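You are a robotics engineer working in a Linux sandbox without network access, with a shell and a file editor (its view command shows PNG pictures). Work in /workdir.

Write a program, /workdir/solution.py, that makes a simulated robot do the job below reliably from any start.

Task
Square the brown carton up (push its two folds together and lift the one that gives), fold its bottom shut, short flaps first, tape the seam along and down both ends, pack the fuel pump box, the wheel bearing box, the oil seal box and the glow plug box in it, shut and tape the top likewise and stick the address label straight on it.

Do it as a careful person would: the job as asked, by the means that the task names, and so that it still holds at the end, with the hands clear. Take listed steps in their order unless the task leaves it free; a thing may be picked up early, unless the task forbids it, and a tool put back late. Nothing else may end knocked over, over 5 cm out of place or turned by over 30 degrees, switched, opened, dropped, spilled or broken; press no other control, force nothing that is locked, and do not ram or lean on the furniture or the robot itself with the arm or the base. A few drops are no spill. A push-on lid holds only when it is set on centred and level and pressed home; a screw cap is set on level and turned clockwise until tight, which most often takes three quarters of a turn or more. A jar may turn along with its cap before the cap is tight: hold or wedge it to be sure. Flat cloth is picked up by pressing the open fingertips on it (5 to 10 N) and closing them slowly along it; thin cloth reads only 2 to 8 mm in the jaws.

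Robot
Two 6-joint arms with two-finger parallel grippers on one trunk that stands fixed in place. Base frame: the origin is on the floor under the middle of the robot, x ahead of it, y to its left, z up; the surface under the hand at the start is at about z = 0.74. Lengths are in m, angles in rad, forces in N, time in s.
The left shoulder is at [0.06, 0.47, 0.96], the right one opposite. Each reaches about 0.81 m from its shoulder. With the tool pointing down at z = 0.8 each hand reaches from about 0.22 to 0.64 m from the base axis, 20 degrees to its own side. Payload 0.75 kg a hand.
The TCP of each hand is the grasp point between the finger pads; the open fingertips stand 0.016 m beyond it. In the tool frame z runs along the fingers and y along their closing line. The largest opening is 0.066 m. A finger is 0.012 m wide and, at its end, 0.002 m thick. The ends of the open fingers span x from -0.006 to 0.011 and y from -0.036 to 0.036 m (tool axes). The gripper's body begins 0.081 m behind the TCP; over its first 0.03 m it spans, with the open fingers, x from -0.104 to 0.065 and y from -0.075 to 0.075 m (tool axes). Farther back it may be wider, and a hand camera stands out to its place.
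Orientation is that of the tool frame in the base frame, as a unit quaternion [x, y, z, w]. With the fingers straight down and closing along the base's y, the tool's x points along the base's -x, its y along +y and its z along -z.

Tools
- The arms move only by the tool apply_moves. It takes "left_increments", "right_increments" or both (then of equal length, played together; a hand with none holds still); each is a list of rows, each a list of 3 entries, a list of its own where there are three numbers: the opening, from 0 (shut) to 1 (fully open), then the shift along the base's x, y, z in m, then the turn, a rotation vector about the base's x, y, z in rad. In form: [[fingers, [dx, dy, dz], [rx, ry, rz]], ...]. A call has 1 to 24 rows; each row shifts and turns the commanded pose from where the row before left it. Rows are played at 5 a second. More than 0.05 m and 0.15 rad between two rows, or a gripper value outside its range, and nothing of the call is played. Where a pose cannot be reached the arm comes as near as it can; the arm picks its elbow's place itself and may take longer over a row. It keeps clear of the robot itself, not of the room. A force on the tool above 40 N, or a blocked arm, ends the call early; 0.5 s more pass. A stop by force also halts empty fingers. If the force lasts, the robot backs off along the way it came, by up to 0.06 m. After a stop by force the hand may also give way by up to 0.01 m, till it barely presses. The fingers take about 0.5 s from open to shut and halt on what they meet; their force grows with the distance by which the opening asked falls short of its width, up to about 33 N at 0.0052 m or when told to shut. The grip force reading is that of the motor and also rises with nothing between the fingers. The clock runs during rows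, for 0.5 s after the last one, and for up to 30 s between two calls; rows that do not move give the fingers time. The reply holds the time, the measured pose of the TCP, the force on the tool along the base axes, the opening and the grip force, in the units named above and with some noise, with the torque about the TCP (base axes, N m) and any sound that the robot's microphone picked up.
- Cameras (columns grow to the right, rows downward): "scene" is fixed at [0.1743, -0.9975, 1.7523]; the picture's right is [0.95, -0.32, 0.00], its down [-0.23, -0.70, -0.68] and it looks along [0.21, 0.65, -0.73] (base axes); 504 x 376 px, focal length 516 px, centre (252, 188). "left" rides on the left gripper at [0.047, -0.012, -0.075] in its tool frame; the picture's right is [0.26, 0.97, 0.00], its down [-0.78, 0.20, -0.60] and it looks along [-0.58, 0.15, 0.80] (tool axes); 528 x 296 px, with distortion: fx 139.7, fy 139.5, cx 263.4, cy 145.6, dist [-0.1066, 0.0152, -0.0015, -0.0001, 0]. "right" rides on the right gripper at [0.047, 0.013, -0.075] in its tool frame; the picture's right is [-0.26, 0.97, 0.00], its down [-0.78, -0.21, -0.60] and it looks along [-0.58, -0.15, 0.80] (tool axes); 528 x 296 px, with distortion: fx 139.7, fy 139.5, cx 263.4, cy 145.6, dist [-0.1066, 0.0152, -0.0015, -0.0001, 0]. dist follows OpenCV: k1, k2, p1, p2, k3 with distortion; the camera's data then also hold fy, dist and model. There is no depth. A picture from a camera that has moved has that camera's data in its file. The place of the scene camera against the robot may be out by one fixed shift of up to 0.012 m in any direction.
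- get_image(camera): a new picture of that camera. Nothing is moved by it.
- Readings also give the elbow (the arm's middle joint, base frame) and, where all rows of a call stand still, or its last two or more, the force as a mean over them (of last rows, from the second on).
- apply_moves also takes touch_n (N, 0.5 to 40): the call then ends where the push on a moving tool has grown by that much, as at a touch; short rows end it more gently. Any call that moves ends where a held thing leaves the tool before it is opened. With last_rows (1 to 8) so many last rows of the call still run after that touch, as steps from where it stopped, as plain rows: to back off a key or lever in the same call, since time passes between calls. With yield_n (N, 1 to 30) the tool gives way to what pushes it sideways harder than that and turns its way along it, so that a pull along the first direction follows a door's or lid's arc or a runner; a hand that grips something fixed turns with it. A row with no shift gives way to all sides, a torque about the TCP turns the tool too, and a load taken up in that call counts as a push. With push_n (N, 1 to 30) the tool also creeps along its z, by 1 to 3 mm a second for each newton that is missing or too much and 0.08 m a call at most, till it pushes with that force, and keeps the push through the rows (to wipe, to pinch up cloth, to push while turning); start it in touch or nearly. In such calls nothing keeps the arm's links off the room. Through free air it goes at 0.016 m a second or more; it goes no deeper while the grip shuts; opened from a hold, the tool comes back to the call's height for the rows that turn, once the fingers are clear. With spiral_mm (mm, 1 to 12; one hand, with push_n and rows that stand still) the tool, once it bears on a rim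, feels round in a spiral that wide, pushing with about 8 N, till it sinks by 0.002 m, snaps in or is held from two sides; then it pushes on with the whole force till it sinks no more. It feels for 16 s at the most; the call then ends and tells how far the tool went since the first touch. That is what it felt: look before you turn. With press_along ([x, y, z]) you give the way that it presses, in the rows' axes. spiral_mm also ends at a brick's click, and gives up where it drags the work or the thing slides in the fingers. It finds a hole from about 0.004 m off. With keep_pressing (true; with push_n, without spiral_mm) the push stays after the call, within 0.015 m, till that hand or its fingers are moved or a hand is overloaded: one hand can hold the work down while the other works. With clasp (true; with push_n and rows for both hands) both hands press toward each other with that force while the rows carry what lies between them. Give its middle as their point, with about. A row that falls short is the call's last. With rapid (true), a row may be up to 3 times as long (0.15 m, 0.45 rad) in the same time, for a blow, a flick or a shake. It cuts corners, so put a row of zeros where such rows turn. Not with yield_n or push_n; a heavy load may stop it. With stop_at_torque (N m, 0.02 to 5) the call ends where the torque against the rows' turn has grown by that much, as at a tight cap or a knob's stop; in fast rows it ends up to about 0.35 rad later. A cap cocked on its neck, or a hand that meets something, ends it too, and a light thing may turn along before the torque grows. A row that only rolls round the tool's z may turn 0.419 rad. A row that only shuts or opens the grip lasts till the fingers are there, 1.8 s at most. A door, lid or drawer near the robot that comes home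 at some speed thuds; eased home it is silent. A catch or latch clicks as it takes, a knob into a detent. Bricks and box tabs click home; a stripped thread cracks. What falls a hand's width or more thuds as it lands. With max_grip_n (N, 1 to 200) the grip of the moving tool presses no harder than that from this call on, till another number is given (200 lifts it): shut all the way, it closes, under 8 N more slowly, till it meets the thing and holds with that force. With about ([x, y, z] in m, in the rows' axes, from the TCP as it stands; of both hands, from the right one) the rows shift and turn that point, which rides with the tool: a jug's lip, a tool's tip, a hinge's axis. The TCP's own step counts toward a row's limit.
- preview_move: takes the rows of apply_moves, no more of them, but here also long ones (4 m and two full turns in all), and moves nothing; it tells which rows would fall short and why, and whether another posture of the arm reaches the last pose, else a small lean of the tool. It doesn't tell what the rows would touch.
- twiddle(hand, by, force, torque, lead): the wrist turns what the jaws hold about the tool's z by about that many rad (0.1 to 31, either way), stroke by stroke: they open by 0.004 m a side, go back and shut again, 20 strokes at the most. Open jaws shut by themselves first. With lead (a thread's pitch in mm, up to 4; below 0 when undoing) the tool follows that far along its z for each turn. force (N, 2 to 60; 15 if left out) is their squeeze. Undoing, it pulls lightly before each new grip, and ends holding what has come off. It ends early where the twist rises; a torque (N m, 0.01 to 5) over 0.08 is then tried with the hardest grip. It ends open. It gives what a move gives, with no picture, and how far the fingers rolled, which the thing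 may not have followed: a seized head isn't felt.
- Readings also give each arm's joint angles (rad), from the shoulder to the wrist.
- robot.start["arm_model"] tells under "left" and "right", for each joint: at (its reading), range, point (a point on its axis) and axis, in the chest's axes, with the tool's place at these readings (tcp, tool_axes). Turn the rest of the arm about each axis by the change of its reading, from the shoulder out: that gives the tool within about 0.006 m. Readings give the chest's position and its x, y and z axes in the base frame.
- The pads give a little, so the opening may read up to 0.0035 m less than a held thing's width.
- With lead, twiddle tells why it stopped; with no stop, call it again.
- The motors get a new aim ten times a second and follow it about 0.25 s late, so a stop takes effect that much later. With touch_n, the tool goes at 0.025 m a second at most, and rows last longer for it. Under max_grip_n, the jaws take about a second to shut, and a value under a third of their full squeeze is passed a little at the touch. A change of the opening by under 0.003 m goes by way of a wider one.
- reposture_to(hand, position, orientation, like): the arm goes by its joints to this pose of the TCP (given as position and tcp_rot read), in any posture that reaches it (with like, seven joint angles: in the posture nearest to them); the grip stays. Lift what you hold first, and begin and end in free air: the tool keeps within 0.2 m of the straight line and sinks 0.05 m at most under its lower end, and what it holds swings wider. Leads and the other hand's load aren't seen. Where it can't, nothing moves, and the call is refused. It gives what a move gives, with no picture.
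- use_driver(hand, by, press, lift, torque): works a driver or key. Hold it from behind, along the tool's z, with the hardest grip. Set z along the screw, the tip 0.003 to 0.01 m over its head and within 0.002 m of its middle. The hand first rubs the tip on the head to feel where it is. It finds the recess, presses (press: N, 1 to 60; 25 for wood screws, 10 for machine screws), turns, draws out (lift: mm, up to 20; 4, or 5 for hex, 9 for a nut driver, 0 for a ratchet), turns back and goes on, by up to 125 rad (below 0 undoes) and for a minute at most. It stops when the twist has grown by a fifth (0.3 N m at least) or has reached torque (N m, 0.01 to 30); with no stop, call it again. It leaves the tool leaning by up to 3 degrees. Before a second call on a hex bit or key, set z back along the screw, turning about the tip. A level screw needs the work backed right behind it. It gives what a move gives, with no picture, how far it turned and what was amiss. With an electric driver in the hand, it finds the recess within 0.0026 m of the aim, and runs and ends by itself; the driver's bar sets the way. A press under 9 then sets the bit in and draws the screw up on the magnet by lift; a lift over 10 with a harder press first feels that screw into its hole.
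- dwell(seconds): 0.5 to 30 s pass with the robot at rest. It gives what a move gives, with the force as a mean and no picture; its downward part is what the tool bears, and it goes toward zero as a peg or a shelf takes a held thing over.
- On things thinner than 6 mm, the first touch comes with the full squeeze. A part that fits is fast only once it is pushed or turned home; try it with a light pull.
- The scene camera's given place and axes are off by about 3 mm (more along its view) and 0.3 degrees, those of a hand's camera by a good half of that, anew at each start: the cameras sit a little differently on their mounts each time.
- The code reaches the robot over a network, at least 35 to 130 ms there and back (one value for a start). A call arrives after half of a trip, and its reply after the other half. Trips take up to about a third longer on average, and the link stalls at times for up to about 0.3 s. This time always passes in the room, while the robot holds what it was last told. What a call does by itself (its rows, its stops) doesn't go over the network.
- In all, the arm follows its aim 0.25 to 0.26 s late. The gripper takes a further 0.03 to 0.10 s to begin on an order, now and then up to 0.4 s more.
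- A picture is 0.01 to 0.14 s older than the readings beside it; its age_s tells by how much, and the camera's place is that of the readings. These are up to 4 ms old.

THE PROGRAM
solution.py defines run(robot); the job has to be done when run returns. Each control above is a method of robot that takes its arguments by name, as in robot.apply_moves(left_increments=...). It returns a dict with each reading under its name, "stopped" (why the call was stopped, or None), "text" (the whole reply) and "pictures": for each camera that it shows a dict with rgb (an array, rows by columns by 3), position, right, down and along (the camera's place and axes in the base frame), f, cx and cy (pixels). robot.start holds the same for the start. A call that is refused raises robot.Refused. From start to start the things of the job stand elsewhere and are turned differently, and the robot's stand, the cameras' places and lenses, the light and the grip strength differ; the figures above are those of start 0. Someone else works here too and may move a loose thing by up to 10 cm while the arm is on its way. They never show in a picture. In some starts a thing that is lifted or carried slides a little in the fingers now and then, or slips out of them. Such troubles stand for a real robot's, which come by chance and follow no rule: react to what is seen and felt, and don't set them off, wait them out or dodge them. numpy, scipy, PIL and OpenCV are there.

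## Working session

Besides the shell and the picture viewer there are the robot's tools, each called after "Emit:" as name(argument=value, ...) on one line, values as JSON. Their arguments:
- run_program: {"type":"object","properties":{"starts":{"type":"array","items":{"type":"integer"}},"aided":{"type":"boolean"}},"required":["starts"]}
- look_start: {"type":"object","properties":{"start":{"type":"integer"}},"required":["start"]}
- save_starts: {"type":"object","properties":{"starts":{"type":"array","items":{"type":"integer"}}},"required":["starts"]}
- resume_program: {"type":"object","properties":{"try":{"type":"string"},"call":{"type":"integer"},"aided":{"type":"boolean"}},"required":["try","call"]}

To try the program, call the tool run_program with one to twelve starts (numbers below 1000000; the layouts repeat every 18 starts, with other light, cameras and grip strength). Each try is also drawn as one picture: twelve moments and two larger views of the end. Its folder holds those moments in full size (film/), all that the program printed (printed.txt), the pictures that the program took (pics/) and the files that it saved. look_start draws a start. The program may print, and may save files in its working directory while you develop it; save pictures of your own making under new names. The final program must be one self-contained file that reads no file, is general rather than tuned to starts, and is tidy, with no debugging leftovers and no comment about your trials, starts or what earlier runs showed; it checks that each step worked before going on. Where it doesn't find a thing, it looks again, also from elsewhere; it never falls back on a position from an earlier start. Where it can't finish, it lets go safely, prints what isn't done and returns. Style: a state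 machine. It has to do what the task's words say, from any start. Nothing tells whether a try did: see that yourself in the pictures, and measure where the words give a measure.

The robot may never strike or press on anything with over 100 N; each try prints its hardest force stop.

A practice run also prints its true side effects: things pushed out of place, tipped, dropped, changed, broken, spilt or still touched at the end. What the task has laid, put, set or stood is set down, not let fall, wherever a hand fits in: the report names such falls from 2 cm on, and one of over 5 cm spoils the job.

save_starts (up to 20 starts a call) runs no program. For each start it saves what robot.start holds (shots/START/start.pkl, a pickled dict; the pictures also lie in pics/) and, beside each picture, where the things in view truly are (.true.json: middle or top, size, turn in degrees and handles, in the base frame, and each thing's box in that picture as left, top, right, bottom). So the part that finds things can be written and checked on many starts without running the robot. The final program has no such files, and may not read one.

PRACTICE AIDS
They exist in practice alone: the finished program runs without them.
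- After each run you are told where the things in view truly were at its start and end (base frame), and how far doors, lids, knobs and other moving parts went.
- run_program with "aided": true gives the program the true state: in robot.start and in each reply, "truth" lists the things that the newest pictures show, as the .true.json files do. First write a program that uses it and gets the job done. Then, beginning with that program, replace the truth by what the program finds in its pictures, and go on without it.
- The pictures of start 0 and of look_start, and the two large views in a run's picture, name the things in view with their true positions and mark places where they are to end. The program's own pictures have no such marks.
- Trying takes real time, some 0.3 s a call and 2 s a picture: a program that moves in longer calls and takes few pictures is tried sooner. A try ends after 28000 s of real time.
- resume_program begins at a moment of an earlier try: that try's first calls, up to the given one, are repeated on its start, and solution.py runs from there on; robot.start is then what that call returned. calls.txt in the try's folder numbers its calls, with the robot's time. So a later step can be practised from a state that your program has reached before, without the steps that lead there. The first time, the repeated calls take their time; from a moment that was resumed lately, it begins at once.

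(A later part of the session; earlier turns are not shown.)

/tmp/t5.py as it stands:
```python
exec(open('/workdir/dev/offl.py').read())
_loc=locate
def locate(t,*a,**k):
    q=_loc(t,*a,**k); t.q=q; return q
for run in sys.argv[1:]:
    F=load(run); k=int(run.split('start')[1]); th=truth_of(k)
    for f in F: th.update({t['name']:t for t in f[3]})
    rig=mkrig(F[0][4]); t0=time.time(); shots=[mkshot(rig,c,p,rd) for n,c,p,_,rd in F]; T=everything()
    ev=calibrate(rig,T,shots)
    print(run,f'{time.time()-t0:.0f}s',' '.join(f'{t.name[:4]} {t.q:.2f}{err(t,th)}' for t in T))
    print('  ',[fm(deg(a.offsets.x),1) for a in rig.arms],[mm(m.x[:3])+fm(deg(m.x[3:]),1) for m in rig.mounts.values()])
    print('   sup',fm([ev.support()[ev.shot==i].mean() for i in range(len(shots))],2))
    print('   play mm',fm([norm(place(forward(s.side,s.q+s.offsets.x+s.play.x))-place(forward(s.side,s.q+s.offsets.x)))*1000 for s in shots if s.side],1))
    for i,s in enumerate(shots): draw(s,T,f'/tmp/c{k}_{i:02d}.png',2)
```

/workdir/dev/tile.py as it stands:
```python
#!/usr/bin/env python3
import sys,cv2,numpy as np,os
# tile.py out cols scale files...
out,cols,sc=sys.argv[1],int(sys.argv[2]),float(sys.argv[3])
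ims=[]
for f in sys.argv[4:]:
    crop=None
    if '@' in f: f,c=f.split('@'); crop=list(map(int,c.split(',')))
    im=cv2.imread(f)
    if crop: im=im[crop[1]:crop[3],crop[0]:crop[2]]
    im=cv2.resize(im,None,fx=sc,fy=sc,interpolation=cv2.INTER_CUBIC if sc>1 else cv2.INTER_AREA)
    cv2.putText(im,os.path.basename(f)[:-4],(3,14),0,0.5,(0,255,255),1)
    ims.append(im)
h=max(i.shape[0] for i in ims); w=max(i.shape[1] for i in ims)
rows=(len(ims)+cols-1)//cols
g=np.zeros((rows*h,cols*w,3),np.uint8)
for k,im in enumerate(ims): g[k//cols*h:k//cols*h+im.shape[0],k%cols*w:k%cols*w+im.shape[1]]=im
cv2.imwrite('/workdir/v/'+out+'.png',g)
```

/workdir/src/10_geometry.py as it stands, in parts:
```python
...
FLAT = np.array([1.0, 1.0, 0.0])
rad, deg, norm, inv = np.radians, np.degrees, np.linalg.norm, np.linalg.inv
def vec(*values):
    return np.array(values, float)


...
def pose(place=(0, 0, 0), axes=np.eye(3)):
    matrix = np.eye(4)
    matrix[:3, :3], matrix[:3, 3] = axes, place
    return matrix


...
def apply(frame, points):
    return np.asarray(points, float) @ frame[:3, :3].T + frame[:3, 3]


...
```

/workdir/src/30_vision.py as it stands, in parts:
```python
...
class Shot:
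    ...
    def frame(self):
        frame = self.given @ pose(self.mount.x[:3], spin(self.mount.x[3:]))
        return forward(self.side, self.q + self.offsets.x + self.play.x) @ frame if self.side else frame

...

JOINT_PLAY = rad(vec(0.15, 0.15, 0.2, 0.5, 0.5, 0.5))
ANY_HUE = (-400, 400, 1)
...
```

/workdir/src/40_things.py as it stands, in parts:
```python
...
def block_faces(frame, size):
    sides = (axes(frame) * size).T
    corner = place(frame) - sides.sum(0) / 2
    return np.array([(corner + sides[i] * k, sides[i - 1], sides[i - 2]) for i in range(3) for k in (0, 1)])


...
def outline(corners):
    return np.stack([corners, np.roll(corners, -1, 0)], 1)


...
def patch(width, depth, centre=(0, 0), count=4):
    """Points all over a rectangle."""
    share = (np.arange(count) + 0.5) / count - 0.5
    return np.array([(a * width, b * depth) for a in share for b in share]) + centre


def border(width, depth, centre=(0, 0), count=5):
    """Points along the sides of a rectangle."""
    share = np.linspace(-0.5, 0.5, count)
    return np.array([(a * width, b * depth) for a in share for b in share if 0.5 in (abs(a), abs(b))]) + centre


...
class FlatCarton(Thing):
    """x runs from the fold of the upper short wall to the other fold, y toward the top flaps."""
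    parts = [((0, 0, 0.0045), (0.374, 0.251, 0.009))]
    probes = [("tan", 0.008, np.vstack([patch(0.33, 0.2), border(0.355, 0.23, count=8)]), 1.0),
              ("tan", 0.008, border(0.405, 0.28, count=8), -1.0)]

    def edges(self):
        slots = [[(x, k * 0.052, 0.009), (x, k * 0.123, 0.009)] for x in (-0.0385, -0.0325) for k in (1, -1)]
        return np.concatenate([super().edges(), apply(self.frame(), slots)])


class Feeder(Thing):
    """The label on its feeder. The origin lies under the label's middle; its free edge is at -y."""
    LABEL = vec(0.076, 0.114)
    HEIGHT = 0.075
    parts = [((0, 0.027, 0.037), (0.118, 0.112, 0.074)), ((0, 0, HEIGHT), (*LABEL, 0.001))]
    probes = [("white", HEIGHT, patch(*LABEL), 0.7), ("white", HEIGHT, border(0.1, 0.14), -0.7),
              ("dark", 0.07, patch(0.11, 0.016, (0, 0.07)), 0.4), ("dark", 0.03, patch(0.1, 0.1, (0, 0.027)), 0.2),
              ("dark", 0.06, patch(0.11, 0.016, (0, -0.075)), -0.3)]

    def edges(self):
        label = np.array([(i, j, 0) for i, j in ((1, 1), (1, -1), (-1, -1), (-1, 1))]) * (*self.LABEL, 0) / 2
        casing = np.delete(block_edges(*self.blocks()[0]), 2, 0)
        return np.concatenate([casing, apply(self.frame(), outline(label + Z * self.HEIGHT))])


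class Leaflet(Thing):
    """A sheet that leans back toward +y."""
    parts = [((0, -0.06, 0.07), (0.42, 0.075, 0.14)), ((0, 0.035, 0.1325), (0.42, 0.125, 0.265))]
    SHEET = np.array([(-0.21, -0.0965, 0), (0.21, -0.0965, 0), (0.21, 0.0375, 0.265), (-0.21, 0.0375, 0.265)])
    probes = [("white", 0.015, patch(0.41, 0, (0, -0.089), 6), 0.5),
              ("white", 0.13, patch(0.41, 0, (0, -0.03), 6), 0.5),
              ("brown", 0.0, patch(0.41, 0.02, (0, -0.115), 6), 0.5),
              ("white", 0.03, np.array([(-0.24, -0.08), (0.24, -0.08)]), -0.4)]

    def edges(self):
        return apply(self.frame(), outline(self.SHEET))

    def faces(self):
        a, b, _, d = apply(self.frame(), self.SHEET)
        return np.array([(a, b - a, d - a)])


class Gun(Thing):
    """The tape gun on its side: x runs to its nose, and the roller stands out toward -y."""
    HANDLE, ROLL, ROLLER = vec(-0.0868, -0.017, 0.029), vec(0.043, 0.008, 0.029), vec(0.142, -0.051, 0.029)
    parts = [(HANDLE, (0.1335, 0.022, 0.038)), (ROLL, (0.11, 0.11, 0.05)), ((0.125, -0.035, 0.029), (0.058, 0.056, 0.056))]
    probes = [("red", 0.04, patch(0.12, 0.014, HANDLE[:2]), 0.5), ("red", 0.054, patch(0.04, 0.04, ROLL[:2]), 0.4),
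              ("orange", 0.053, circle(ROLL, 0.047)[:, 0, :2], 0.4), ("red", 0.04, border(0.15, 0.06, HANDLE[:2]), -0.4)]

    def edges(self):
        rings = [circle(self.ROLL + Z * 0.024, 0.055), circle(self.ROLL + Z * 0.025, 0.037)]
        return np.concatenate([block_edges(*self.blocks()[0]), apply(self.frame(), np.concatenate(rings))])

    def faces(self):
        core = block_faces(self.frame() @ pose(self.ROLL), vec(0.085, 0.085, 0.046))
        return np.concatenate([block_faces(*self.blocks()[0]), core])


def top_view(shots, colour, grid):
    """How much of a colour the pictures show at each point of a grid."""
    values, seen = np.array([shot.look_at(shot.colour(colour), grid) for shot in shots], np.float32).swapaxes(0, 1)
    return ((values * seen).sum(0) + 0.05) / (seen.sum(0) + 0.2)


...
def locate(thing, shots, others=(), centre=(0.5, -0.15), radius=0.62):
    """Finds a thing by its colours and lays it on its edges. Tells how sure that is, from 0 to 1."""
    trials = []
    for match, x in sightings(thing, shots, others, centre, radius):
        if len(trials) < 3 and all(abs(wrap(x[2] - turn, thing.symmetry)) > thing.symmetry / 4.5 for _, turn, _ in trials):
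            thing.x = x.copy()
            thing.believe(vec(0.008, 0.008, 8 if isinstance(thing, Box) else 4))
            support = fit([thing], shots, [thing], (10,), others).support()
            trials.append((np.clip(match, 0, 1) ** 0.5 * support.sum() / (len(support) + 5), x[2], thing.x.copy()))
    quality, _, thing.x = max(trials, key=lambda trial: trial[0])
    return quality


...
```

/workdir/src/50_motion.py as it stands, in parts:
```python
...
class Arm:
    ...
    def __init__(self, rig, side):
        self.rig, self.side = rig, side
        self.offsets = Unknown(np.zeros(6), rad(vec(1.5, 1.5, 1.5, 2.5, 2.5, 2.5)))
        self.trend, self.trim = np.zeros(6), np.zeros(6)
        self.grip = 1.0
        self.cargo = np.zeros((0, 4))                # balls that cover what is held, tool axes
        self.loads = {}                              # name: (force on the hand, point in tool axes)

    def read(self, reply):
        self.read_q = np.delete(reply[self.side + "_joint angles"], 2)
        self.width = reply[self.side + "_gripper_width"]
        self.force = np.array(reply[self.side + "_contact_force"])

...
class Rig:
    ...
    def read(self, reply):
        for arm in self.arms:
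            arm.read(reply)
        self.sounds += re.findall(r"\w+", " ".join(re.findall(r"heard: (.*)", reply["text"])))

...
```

```bash
cd /workdir/src
python3 - <<'E'
s=open('40_things.py').read()
a=s.index('    parts = [((0, 0, 0.0045)'); b=s.index('class Feeder')
s=s[:a]+'''    parts = [((0, 0, 0.0045), (0.367, 0.2516, 0.009))]
    probes = [("tan", 0.008, np.vstack([patch(0.33, 0.2), border(0.35, 0.23, count=8)]), 1.0),
              ("tan", 0.008, border(0.4, 0.28, count=8), -1.0)]

    def edges(self):
        top = outline(np.array([(-0.1835, -0.1258, 0.0065), (0.184, -0.1258, 0.014),
                                (0.184, 0.1258, 0.014), (-0.1835, 0.1258, 0.0065)]))
        slots = [[(x, k * 0.052, 0.01), (x, k * 0.123, 0.01)] for x in (-0.0375, -0.0313) for k in (1, -1)]
        return apply(self.frame(), np.concatenate([top, top * FLAT, slots]))

    def faces(self):
        return block_faces(self.frame() @ pose(Z * 0.003), vec(0.367, 0.25, 0.006))


'''+s[b:]
s=s.replace("((0, 0.027, 0.037), (0.118, 0.112, 0.074))","((0, 0.03, 0.036), (0.119, 0.106, 0.072))")
s=s.replace("0.0375, 0.265), (-0.21, 0.0375, 0.265)","0.055, 0.262), (-0.21, 0.055, 0.262)").replace("patch(0.41, 0, (0, -0.03), 6)","patch(0.41, 0, (0, -0.021), 6)")
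s=s.replace("parts = [((0, -0.06, 0.07), (0.42, 0.075, 0.14)), ((0, 0.035, 0.1325), (0.42, 0.125, 0.265))]","parts = [((0, 0.025 * k, 0.022 + 0.044 * k), (0.42, 0.193 - 0.05 * k * 0.999, 0.044)) for k in range(4)]")
s=s.replace("    parts = [((0, 0.025 * k, 0.022 + 0.044 * k), (0.42, 0.193 - 0.05 * k * 0.999, 0.044)) for k in range(4)]","    parts = [((0, 0.0126 * k, 0.022 + 0.044 * k), (0.42, 0.193 - 0.0252 * k, 0.044)) for k in range(6)]")
s=s.replace("vec(-0.0868, -0.017, 0.029), vec(0.043, 0.008, 0.029)","vec(-0.0865, -0.017, 0.029), vec(0.0378, 0.009, 0.029)").replace("(0.1335, 0.022, 0.038)","(0.129, 0.0215, 0.031)").replace("Z * 0.025, 0.037)","Z * 0.024, 0.0377)")
s=s.replace("        if len(trials) < 3","        if len(trials) < 4").replace("            trials.append((np","            DBG(thing,match,x,support)\n            trials.append((np")
open('40_things.py','w').write(s)
s=open('50_motion.py').read()
s=s.replace("rad(vec(1.5, 1.5, 1.5, 2.5, 2.5, 2.5))","rad(vec(1.2, 0.6, 0.6, 2.5, 1.8, 1.8))")
open('50_motion.py','w').write(s)
s=open('30_vision.py').read()
s=s.replace("rad(vec(0.15, 0.15, 0.2, 0.5, 0.5, 0.5))","rad(vec(0.12, 0.1, 0.12, 0.3, 0.3, 0.25))")
open('30_vision.py','w').write(s)
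E
cd /workdir; cat >> /tmp/t5.py <<'E'
    g=np.dstack([*np.meshgrid(np.arange(.25,.75,.002),np.arange(-.1,.35,.002)),np.zeros((225,250))])
    cv2.imwrite(f'/tmp/tv{k}.png',np.hstack([top_view(shots,c,g+Z*z) for c,z in (('red',.768),('green',.762),('blue',.757),('yellow',.76),('white',.815),('dark',.81),('dark',.77))])*255)
E
sed -i '1a def DBG(t,m,x,s):\n    if t.name[:4] in("fuel","addr"): print("      ",t.name,round(m,2),fm(x,2),err(t,th),round(s.mean(),2),len(s))' /tmp/t5.py
(python3 /tmp/t5.py 050_start4 > /tmp/o1 & python3 /tmp/t5.py 050_start14 >/tmp/o2; wait); cat /tmp/o1 /tmp/o2; python3 dev/tile.py a 1 1 /tmp/tv4.png /tmp/tv14.png
```

```text
       address label 1.04 (0.61,0.08,84.00) (-8,2,178) 0.39 1591
       address label 0.76 (0.59,0.07,0.00) (1,-18,90) 0.41 1516
       address label 0.71 (0.59,0.10,174.00) (0,19,-89) 0.37 1519
       address label 0.67 (0.61,0.08,264.00) (-4,3,-2) 0.53 1199
       fuel pump box 0.86 (0.48,0.11,90.00) (-16,-10,-25) 0.39 1096
       fuel pump box 0.83 (0.49,0.12,24.00) (2,23,90) 0.38 1067
       fuel pump box 0.83 (0.49,0.10,138.00) (-5,-4,13) 0.44 1102
050_start4 30s cart 0.56(-3,-4,0) red  0.46(-5,-2,1) leaf 0.58? addr 0.43(-5,-2,-0) fuel 0.40(-3,-3,-1) whee 0.53(-4,-3,-0) oil  0.51(-3,-3,2) glow 0.56(-4,-3,0)
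   ['(-1.0,-0.2,-0.4,4.0,1.5,-1.3)', '(0.3,-0.6,0.8,-1.0,0.2,0.5)'] ['(4,6,7)(-0.4,-0.1,0.0)', '(-1,2,1)(-0.4,0.1,0.1)', '(-1,2,-6)(-0.1,0.0,0.0)']
   sup (0.66,0.63,0.63,0.65,0.61,0.61,0.60,0.61,0.62,0.62,0.61,0.59,0.68,0.66,0.68,0.63,0.64,0.64,0.64,0.64,0.62,0.66,0.64)
   play mm (0.5,0.5,0.8,0.4,1.8,2.0,4.8,1.8,1.4,2.1,0.5,0.7,1.2,0.9,0.8,0.3,0.5,0.6,1.0,1.4,1.1,0.8)
       address label 1.06 (0.56,0.12,108.00) (4,-8,179) 0.38 2111
       address label 0.77 (0.58,0.12,24.00) (36,-16,87) 0.38 1940
       address label 0.68 (0.56,0.12,288.00) (5,-7,-1) 0.59 1773
       address label 0.65 (0.53,0.13,204.00) (2,9,-89) 0.37 2009
       fuel pump box 0.82 (0.41,0.22,60.00) (6,-5,-0) 0.57 916
       fuel pump box 0.76 (0.40,0.22,162.00) (-17,-13,-88) 0.39 988
       fuel pump box 0.7 (0.41,0.22,120.00) (-1,-8,63) 0.34 1019
050_start14 30s cart 0.49(1,-5,-0) red  0.51(-1,-6,0) leaf 0.60? addr 0.49(2,-5,-1) fuel 0.52(3,-3,0) whee 0.55(2,-3,-0) oil  0.56(3,-4,-1) glow 0.53(3,-4,0)
   ['(-0.1,-0.4,0.2,2.1,-1.8,0.1)', '(0.3,-0.4,0.4,-1.8,0.1,1.6)'] ['(-0,-2,1)(-0.4,0.6,0.1)', '(1,1,-1)(-0.1,0.1,0.1)', '(1,1,-1)(-0.0,0.1,0.1)']
   sup (0.65,0.66,0.65,0.66,0.65,0.67,0.69,0.67,0.66,0.64,0.64,0.62,0.60,0.61,0.60,0.61,0.61,0.60,0.61,0.61,0.60,0.61,0.61)
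   play mm (0.5,0.3,0.8,0.4,0.3,0.4,0.5,0.7,0.9,0.8,0.5,0.4,0.9,0.5,0.2,0.5,0.4,0.4,0.5,0.6,1.0,0.8)[ WARN:0@31.803] global loadsave.cpp:1063 imwrite_ Unsupported depth image for selected encoder is fallbacked to CV_8U.
[ WARN:0@32.002] global loadsave.cpp:1063 imwrite_ Unsupported depth image for selected encoder is fallbacked to CV_8U.
```

View /workdir/v/a.png

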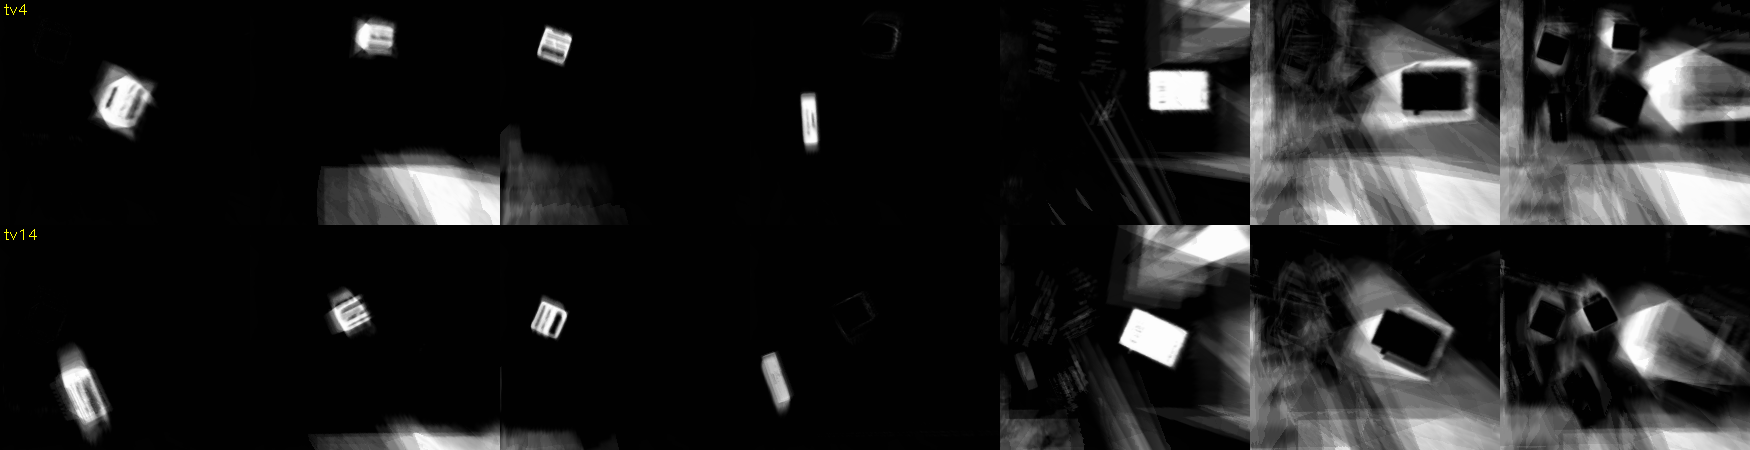

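```bash
cd /workdir/runs; for r in 026 027 028 029 030 031 032; do echo "== $r $(grep -c . ${r}_start1/log.txt) $(grep '===' ${r}_start1/log.txt | tr '\n' ' ')"; done; f=$(grep -l "=== presented" 0[23]*_start1/log.txt | tail -1); echo $f; cut -c1-150 $f | head -60
```

```text
== 026 22 === hooked at call 44 === hanging at call 53 
== 027 19 === hooked at call 42 
== 028 47 === presented at call 40 === near at call 51 === pinched at call 59 
== 029 35 === opened at call 75 
== 030 6 
== 031 22 === vertical at call 85 
== 032 22 === stood at call 95 === held at call 105 
028_start1/log.txt
   TRUTH start #2 o(425,-202,746) u(0.00,-1.00,0.00) az-90 w(-1.00,-0.00,0.00) th=2.0  [9 1]
 #3 r J (424,-204,866) e(-1,-2,-3) q(0.63,0.46,1.59,-0.00,1.10,0.63) margin 0.39
 #4 r (423,-205,778) e(-2,-3,-2) r(-0,0,-0) F(0,0,2) w66.0 
feel #7 right (422,-205,768) e (-3,-3,-0) (-4,-4,9)
 #8 r (456,-197,768) e(-9,5,-0) r(-0,0,1) F(-6,-2,11) w66.0 
 #9 r (458,-203,847) e(-7,-1,-21) r(-1,2,0) F(0,2,-2) w66.0 
   TRUTH dragged #11 o(458,-196,746) u(0.00,-1.00,0.00) az-90 w(-1.00,-0.00,0.00) th=2.0  [9 1]
 #12 l J (451,-68,844) e(-1,8,-15) q(0.92,0.82,1.20,0.24,0.38,-0.31) margin 0.17
 #13 r J (314,-215,856) e(-0,-3,-7) q(1.03,0.11,2.59,0.94,-0.57,1.39) margin 0.29
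 #14 r (314,-214,857) e(-0,-3,-6) r(-1,1,-0) F(0,2,1) w30.0 
 #15 l (450,-70,776) e(-2,6,-8) r(1,1,0) F(0,0,1) w66.0 
 #15 r (312,-218,775) e(-2,-6,-3) r(-1,1,0) F(0,-0,2) w30.0 
 #17 r settled 1 off(1,1,0) r(-0,0,-0) F(-0,-2,2)
feel #19 left (450,-71,773) e (-1,5,-3) (-4,4,7)
 #20 l (455,-77,772) e(4,-1,11) r(-1,-0,1) F(-5,6,15) w66.0 
feel #24 right (314,-211,761) e (-2,-5,-2) (-4,-4,8)
 #25 r (314,-211,761) e(-2,-5,-6) r(-1,1,-0) F(-0,-2,2) w29.6 
 #26 r (322,-209,762) e(-4,-4,-5) r(-1,1,-0) F(-2,-1,1) w30.0 
 #27 r (326,-208,762) e(-4,-3,-5) r(-1,1,-0) F(-1,-1,1) w30.0 
 #28 r (329,-209,762) e(-5,-4,-5) r(-1,1,-0) F(-1,-0,0) w30.0 
 #29 r (333,-209,762) e(-5,-4,-5) r(-1,1,-0) F(-1,-0,0) w30.0 
 #30 r (337,-210,762) e(-5,-4,-5) r(-1,1,-0) F(-1,-1,1) w30.0 
 #31 r (338,-208,761) e(-8,-3,-6) r(-1,1,0) F(-3,-2,2) w30.0 
 #32 r (339,-208,761) e(-11,-3,-6) r(-1,1,1) F(-10,-4,7) w30.0 
 #33 r (344,-208,770) e(-9,-3,-13) r(-2,2,1) F(-2,-0,-4) w30.4 
 #34 r (352,-194,769) e(-5,-9,-9) r(-1,1,-0) F(-3,-4,-1) w30.4 
 #35 r (360,-254,765) e(-7,2,-10) r(-1,1,1) F(-0,2,-4) w30.4 
   TRUTH hook #36 o(472,-202,746) u(0.05,-1.00,0.00) az-87 w(-1.00,-0.05,-0.00) th=2.0 bb=-4 lb=-1 [9 1]
 #37 r (358,-255,779) e(3,0,-4) r(-1,-0,-0) F(5,3,-4) w5.6 
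   TRUTH pinch #38 o(473,-202,746) u(0.06,-1.00,0.00) az-86 w(-1.00,-0.06,-0.00) th=2.0 bb=-22 lb=-1 [9 1]
 #39 l (326,138,990) e(-4,-2,-10) r(1,1,-0) F(2,-2,-1) w66.0 
 #40 r (310,-204,1063) e(1,-4,-7) r(-1,1,-0) F(-1,-3,-1) w2.4 
=== presented at call 40
   TRUTH presented #42 o(409,-243,980) u(-0.67,-0.74,0.04) az-132 w(-0.61,0.58,0.54) th=5.1 bb=-6 ft=1 lt=-1 [10 1]
right in flap (75,-2,1)
 #43 l J (332,-58,1070) e(2,4,-13) q(0.95,0.28,1.54,1.04,0.51,-2.39) margin 0.36
 #44 l (331,-59,1070) e(1,3,-14) r(1,1,0) F(-2,2,0) w20.0 
 #45 l (337,-117,1042) e(-0,4,-14) r(2,1,0) F(-2,3,-0) w20.0 
 #49 l settled 3 off(-0,-1,-5) r(0,0,-0) F(2,-2,-1)
   TRUTH near #51 o(408,-242,980) u(-0.67,-0.74,0.04) az-132 w(-0.60,0.58,0.54) th=5.1 bb=-6 ft=1 lt=-1 [10 1]
=== near at call 51
 #52 l (338,-145,1045) e(2,3,-16) r(2,1,-0) F(-1,4,-0) w20.0 
 #54 l settled 1 off(1,0,1) r(-0,-0,-0) F(-2,4,-0)
   TRUTH in #56 o(407,-242,980) u(-0.67,-0.74,0.04) az-132 w(-0.61,0.58,0.54) th=5.2 bb=-6 ft=1 lt=-1 [10 1]
 #57 l (349,-160,1044) e(8,6,-8) r(1,1,1) F(-3,10,2) w2.4 
   TRUTH pinched #59 o(412,-252,983) u(-0.70,-0.71,0.03) az-135 w(-0.61,0.62,0.50) th=6.1 bb=-8 ft=1 lt=-1 [10 1]
=== pinched at call 59
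```

```bash
cd /workdir/runs; cut -c1-130 029_start1/log.txt | grep -v cmd | head -30; cut -c1-130 031_start1/log.txt | head -24; cat ../dev/e3.py ../dev/e5.py | cut -c1-200
```

```text
 #60 l (328,-156,999) e(5,1,-20) r(2,1,1) F(2,-1,2) w2.4 
 #60 r (320,-207,1068) e(1,-9,-10) r(-1,1,-2) F(0,-6,-5) w2.4 
   TRUTH 25 #61 o(405,-251,967) u(-0.71,-0.71,0.03) az-135 w(-0.63,0.65,0.44) th=27.6 bb=-12 fb=3 ft=1 lb=-1 lt=-1 [10 0]
 #62 l (308,-153,971) e(7,1,-19) r(2,1,1) F(1,-2,1) w2.4 
 #62 r (334,-193,1075) e(-1,-5,-10) r(-1,1,-1) F(-1,-4,-4) w2.4 
   TRUTH 45 #63 o(402,-242,956) u(-0.70,-0.71,0.02) az-135 w(-0.63,0.64,0.43) th=46.7 bb=-12 fb=3 ft=1 lb=-1 lt=-1 [10 1]
 #64 l (290,-154,956) e(14,6,-10) r(1,1,2) F(2,1,1) w2.4 
 #64 r (358,-172,1081) e(-2,-5,-9) r(-1,1,-1) F(-2,-5,-1) w2.4 
   TRUTH 70 #65 o(404,-230,949) u(-0.69,-0.72,0.04) az-134 w(-0.63,0.63,0.46) th=66.6 bb=-11 fb=3 ft=1 lb=-1 lt=-1 [10 1]
   PATH  left 0.01 (1.21,0.62,1.40,1.73,0.22,-3.03)
 #66 l (271,-164,948) e(12,9,-13) r(1,1,2) F(-1,4,3) w2.4 
 #66 r (381,-148,1081) e(-2,-3,-10) r(-1,1,-1) F(-3,-4,-2) w2.4 
   TRUTH 90 #67 o(406,-223,945) u(-0.70,-0.72,0.03) az-134 w(-0.62,0.63,0.47) th=87.4 bb=-10 fb=2 ft=1 lb=-1 lt=-1 [10 0]
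 #68 l (261,-177,950) e(12,8,-14) r(1,1,2) F(-2,5,3) w2.4 
 #68 r (398,-131,1080) e(-1,-3,-10) r(-1,1,-1) F(-2,-5,-2) w2.4 
   TRUTH 105 #69 o(409,-221,946) u(-0.69,-0.72,0.04) az-134 w(-0.63,0.63,0.47) th=102.7 bb=-10 fb=2 ft=1 lb=-1 lt=-1 rt=1 [10 1]
 #70 l (256,-186,956) e(11,8,-15) r(1,1,2) F(-1,5,1) w2.4 
 #70 r (408,-120,1078) e(-1,-2,-10) r(-1,1,-1) F(-2,-6,-2) w2.4 
   TRUTH 115 #71 o(412,-220,948) u(-0.69,-0.72,0.04) az-134 w(-0.63,0.63,0.46) th=113.0 bb=-10 fb=2 ft=1 lb=-1 lt=-1 rt=1 [10 1]
 #72 l (254,-197,964) e(11,8,-16) r(1,1,2) F(-2,5,1) w2.4 
 #72 r (417,-110,1075) e(-0,-3,-10) r(-1,1,-1) F(-2,-6,-1) w2.4 
   TRUTH 125 #73 o(415,-221,951) u(-0.69,-0.72,0.04) az-134 w(-0.63,0.63,0.46) th=122.8 bb=-10 fb=2 ft=1 lb=-1 lt=-1 rt=1 [10 0]
   PATH  left 0.03 (1.21,0.62,1.40,1.73,0.22,-3.03)
 #74 l (263,-171,939) e(5,2,-21) r(2,1,1) F(1,-3,0) w2.4 
 #74 r (386,-147,1074) e(3,-2,-17) r(-1,2,-1) F(2,4,-1) w2.4 
   TRUTH 90 #75 o(404,-225,936) u(-0.70,-0.71,0.02) az-135 w(-0.62,0.62,0.48) th=94.4 bb=-10 ft=1 lb=-1 lt=-1 rt=1 [10 1]
=== opened at call 75
 #74 l (262,-195,963) e(19,10,-18) r(1,1,2) F(2,6,0) w3.6 
 #74 r (435,-73,1034) e(3,-10,-11) r(-2,1,-1) F(-4,-9,-0) w2.8 
   TRUTH 146 #75 o(426,-200,927) u(-0.66,-0.75,0.11) az-131 w(-0.61,0.61,0.50) th=135.0 bb=-8 fb=2 ft=1 lb=-1 lt=-1 rt=1 [10 1]
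 #76 l (244,-200,962) e(2,4,-18) r(2,1,1) F(-2,3,0) w2.8 
 #76 r (396,-146,1081) e(7,-2,-12) r(-1,1,-1) F(2,2,2) w2.4 
   TRUTH 95 #77 o(398,-239,949) u(-0.69,-0.72,0.04) az-134 w(-0.60,0.61,0.52) th=109.2 bb=-6 ft=1 lb=-1 lt=-1 rt=1 [10 1]
 #78 l (244,-200,962) e(2,4,-19) r(2,1,0) F(-0,2,0) w22.8 
   TRUTH released #79 o(403,-222,944) u(-0.68,-0.73,0.05) az-133 w(-0.60,0.60,0.53) th=96.5 bb=-6 ft=1 lb=-1 lt=-1 rb=-2 rt=1 [10 
 #80 r (421,-170,1050) e(1,4,-16) r(-1,2,-0) F(2,3,0) w2.4 
   TRUTH left out #81 o(440,-238,913) u(-0.67,-0.74,0.06) az-132 w(-0.59,0.59,0.55) th=84.9 bb=-6 ft=1 lb=-1 lt=-1 rb=-1 rt=1 [10 
 #82 l J (298,98,1009) e(-2,-2,-11) q(0.98,-0.11,2.06,0.13,0.43,-0.17) margin 0.35
right in flap (74,-1,1) [[-0.95  0.05 -0.32]
 [ 0.08  0.99 -0.1 ]
 [ 0.32 -0.12 -0.94]]
 #83 r (380,-279,1051) e(0,1,-9) r(-1,1,1) F(3,3,-1) w2.4 
   TRUTH vertical #85 o(348,-222,908) u(-1.00,-0.06,0.00) az-177 w(-0.01,0.20,0.98) th=84.8 bb=-8 ft=1 lb=-1 lt=-1 rb=-1 rt=1 [10 
right in flap (74,-2,2) [[-0.95  0.04 -0.32]
 [ 0.1   0.98 -0.16]
 [ 0.31 -0.18 -0.93]]
['(461,-167,769)', '(241,-180,770)', '(236,-329,800)', '(456,-317,800)']
=== vertical at call 85
   TRUTH later #87 o(347,-224,908) u(-1.00,-0.05,0.00) az-177 w(-0.01,0.20,0.98) th=84.8 bb=-8 ft=1 lb=-1 lt=-1 rb=-1 rt=1 [10 1]
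def run(robot):
    b=Bot(robot)
    x=0.475; yA=0.033; yB=yA-0.22; yC=yB-0.15; xe=x-0.1255; xh=x-0.0505
    RL=tool(-60,45,0); RR=tool(30,60,90)
    yw=yB+0.015
    jmove(b,left=(tip([x+0.0,yA-0.13,0.85],RL),RL,1.0),right=(low([xe-0.01,yw,0.85],RR),RR,1.0))
    b.move(left=(tip([x+0.0,yA-0.13,0.77],RL),),right=(low([xe-0.015,yw,0.755],RR),))
    zl=feel(b,'left'); zr=feel(b,'right')
    b.move(left=(b.cmd['left'][0]-[0,0,0.012],))
    b.move(right=(b.cmd['right'][0]+[0,0,0.006],))
    b.move(right=(b.cmd['right'][0]+[0.022,0,0],),step=0.005)
    b.truth('push')
    b.move(right=(b.cmd['right'][0]+[0.006,0,0.02],),step=0.004); b.truth('up')
    b.pic('right')
    for i in range(4):
        b.move(right=(b.cmd['right'][0]+RR[:,2]*0.02,),step=0.008); b.truth('in')
        b.move(right=(b.cmd['right'][0]+[0,0,0.008],),step=0.008)
    b.pic('right')
    b.move(left=(b.cmd['left'][0]+[0,0,0.08],)); b.truth('free')
    robot.dwell(seconds=5); b.truth('free')
def gun(b,tag,cam='right'):
    r=b.pic(cam)
    for t in r.get('truth',[]):
        if 'tape' in t['name']: print('   GUN',tag,{k:v for k,v in t.items() if k not in('box','size')})
def run(robot):
    b=Bot(robot)
    G=lambda X,Y,z: np.array([0.464,-0.543,0])+Rz(np.radians(10))@[X,Y,z]
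    R=tool(10,0); RL=tool(-60,40,0)
    jmove(b,left=(tip([0.42,-0.05,0.85],RL),RL,1.0),right=(G(-0.045,-0.017,0.88),R,1.0))
    b.move(left=(tip([0.42,-0.05,0.75],RL),),right=(G(-0.045,-0.017,0.80),))
    settle(b,'right',G(-0.045,-0.017,0.80),axes=(0,1)); gun(b,'above')
    b.move(right=(b.cmd['right'][0]*[1,1,0]+[0,0,0.762],),step=0.01)
    b.move(right=(None,None,0.0)); gun(b,'gripped'); print(b.last['right_finger_force'])
    b.move(right=(b.cmd['right'][0]+[0,0,0.2],),step=0.015); gun(b,'lifted'); gun(b,'lifted','scene')
    r=robot.dwell(seconds=2); b.n+=1; print(r['right_mean force'],r['right_torque'])
    RH=tool(0,90)
    jmove(b,right=(np.array([0.45,-0.36,1.03]),RH,None,-1)); gun(b,'up'); gun(b,'up','scene'); b.pic('left')
    r=robot.dwell(seconds=2); b.n+=1; print(r['right_mean force'],r['right_torque'])
```

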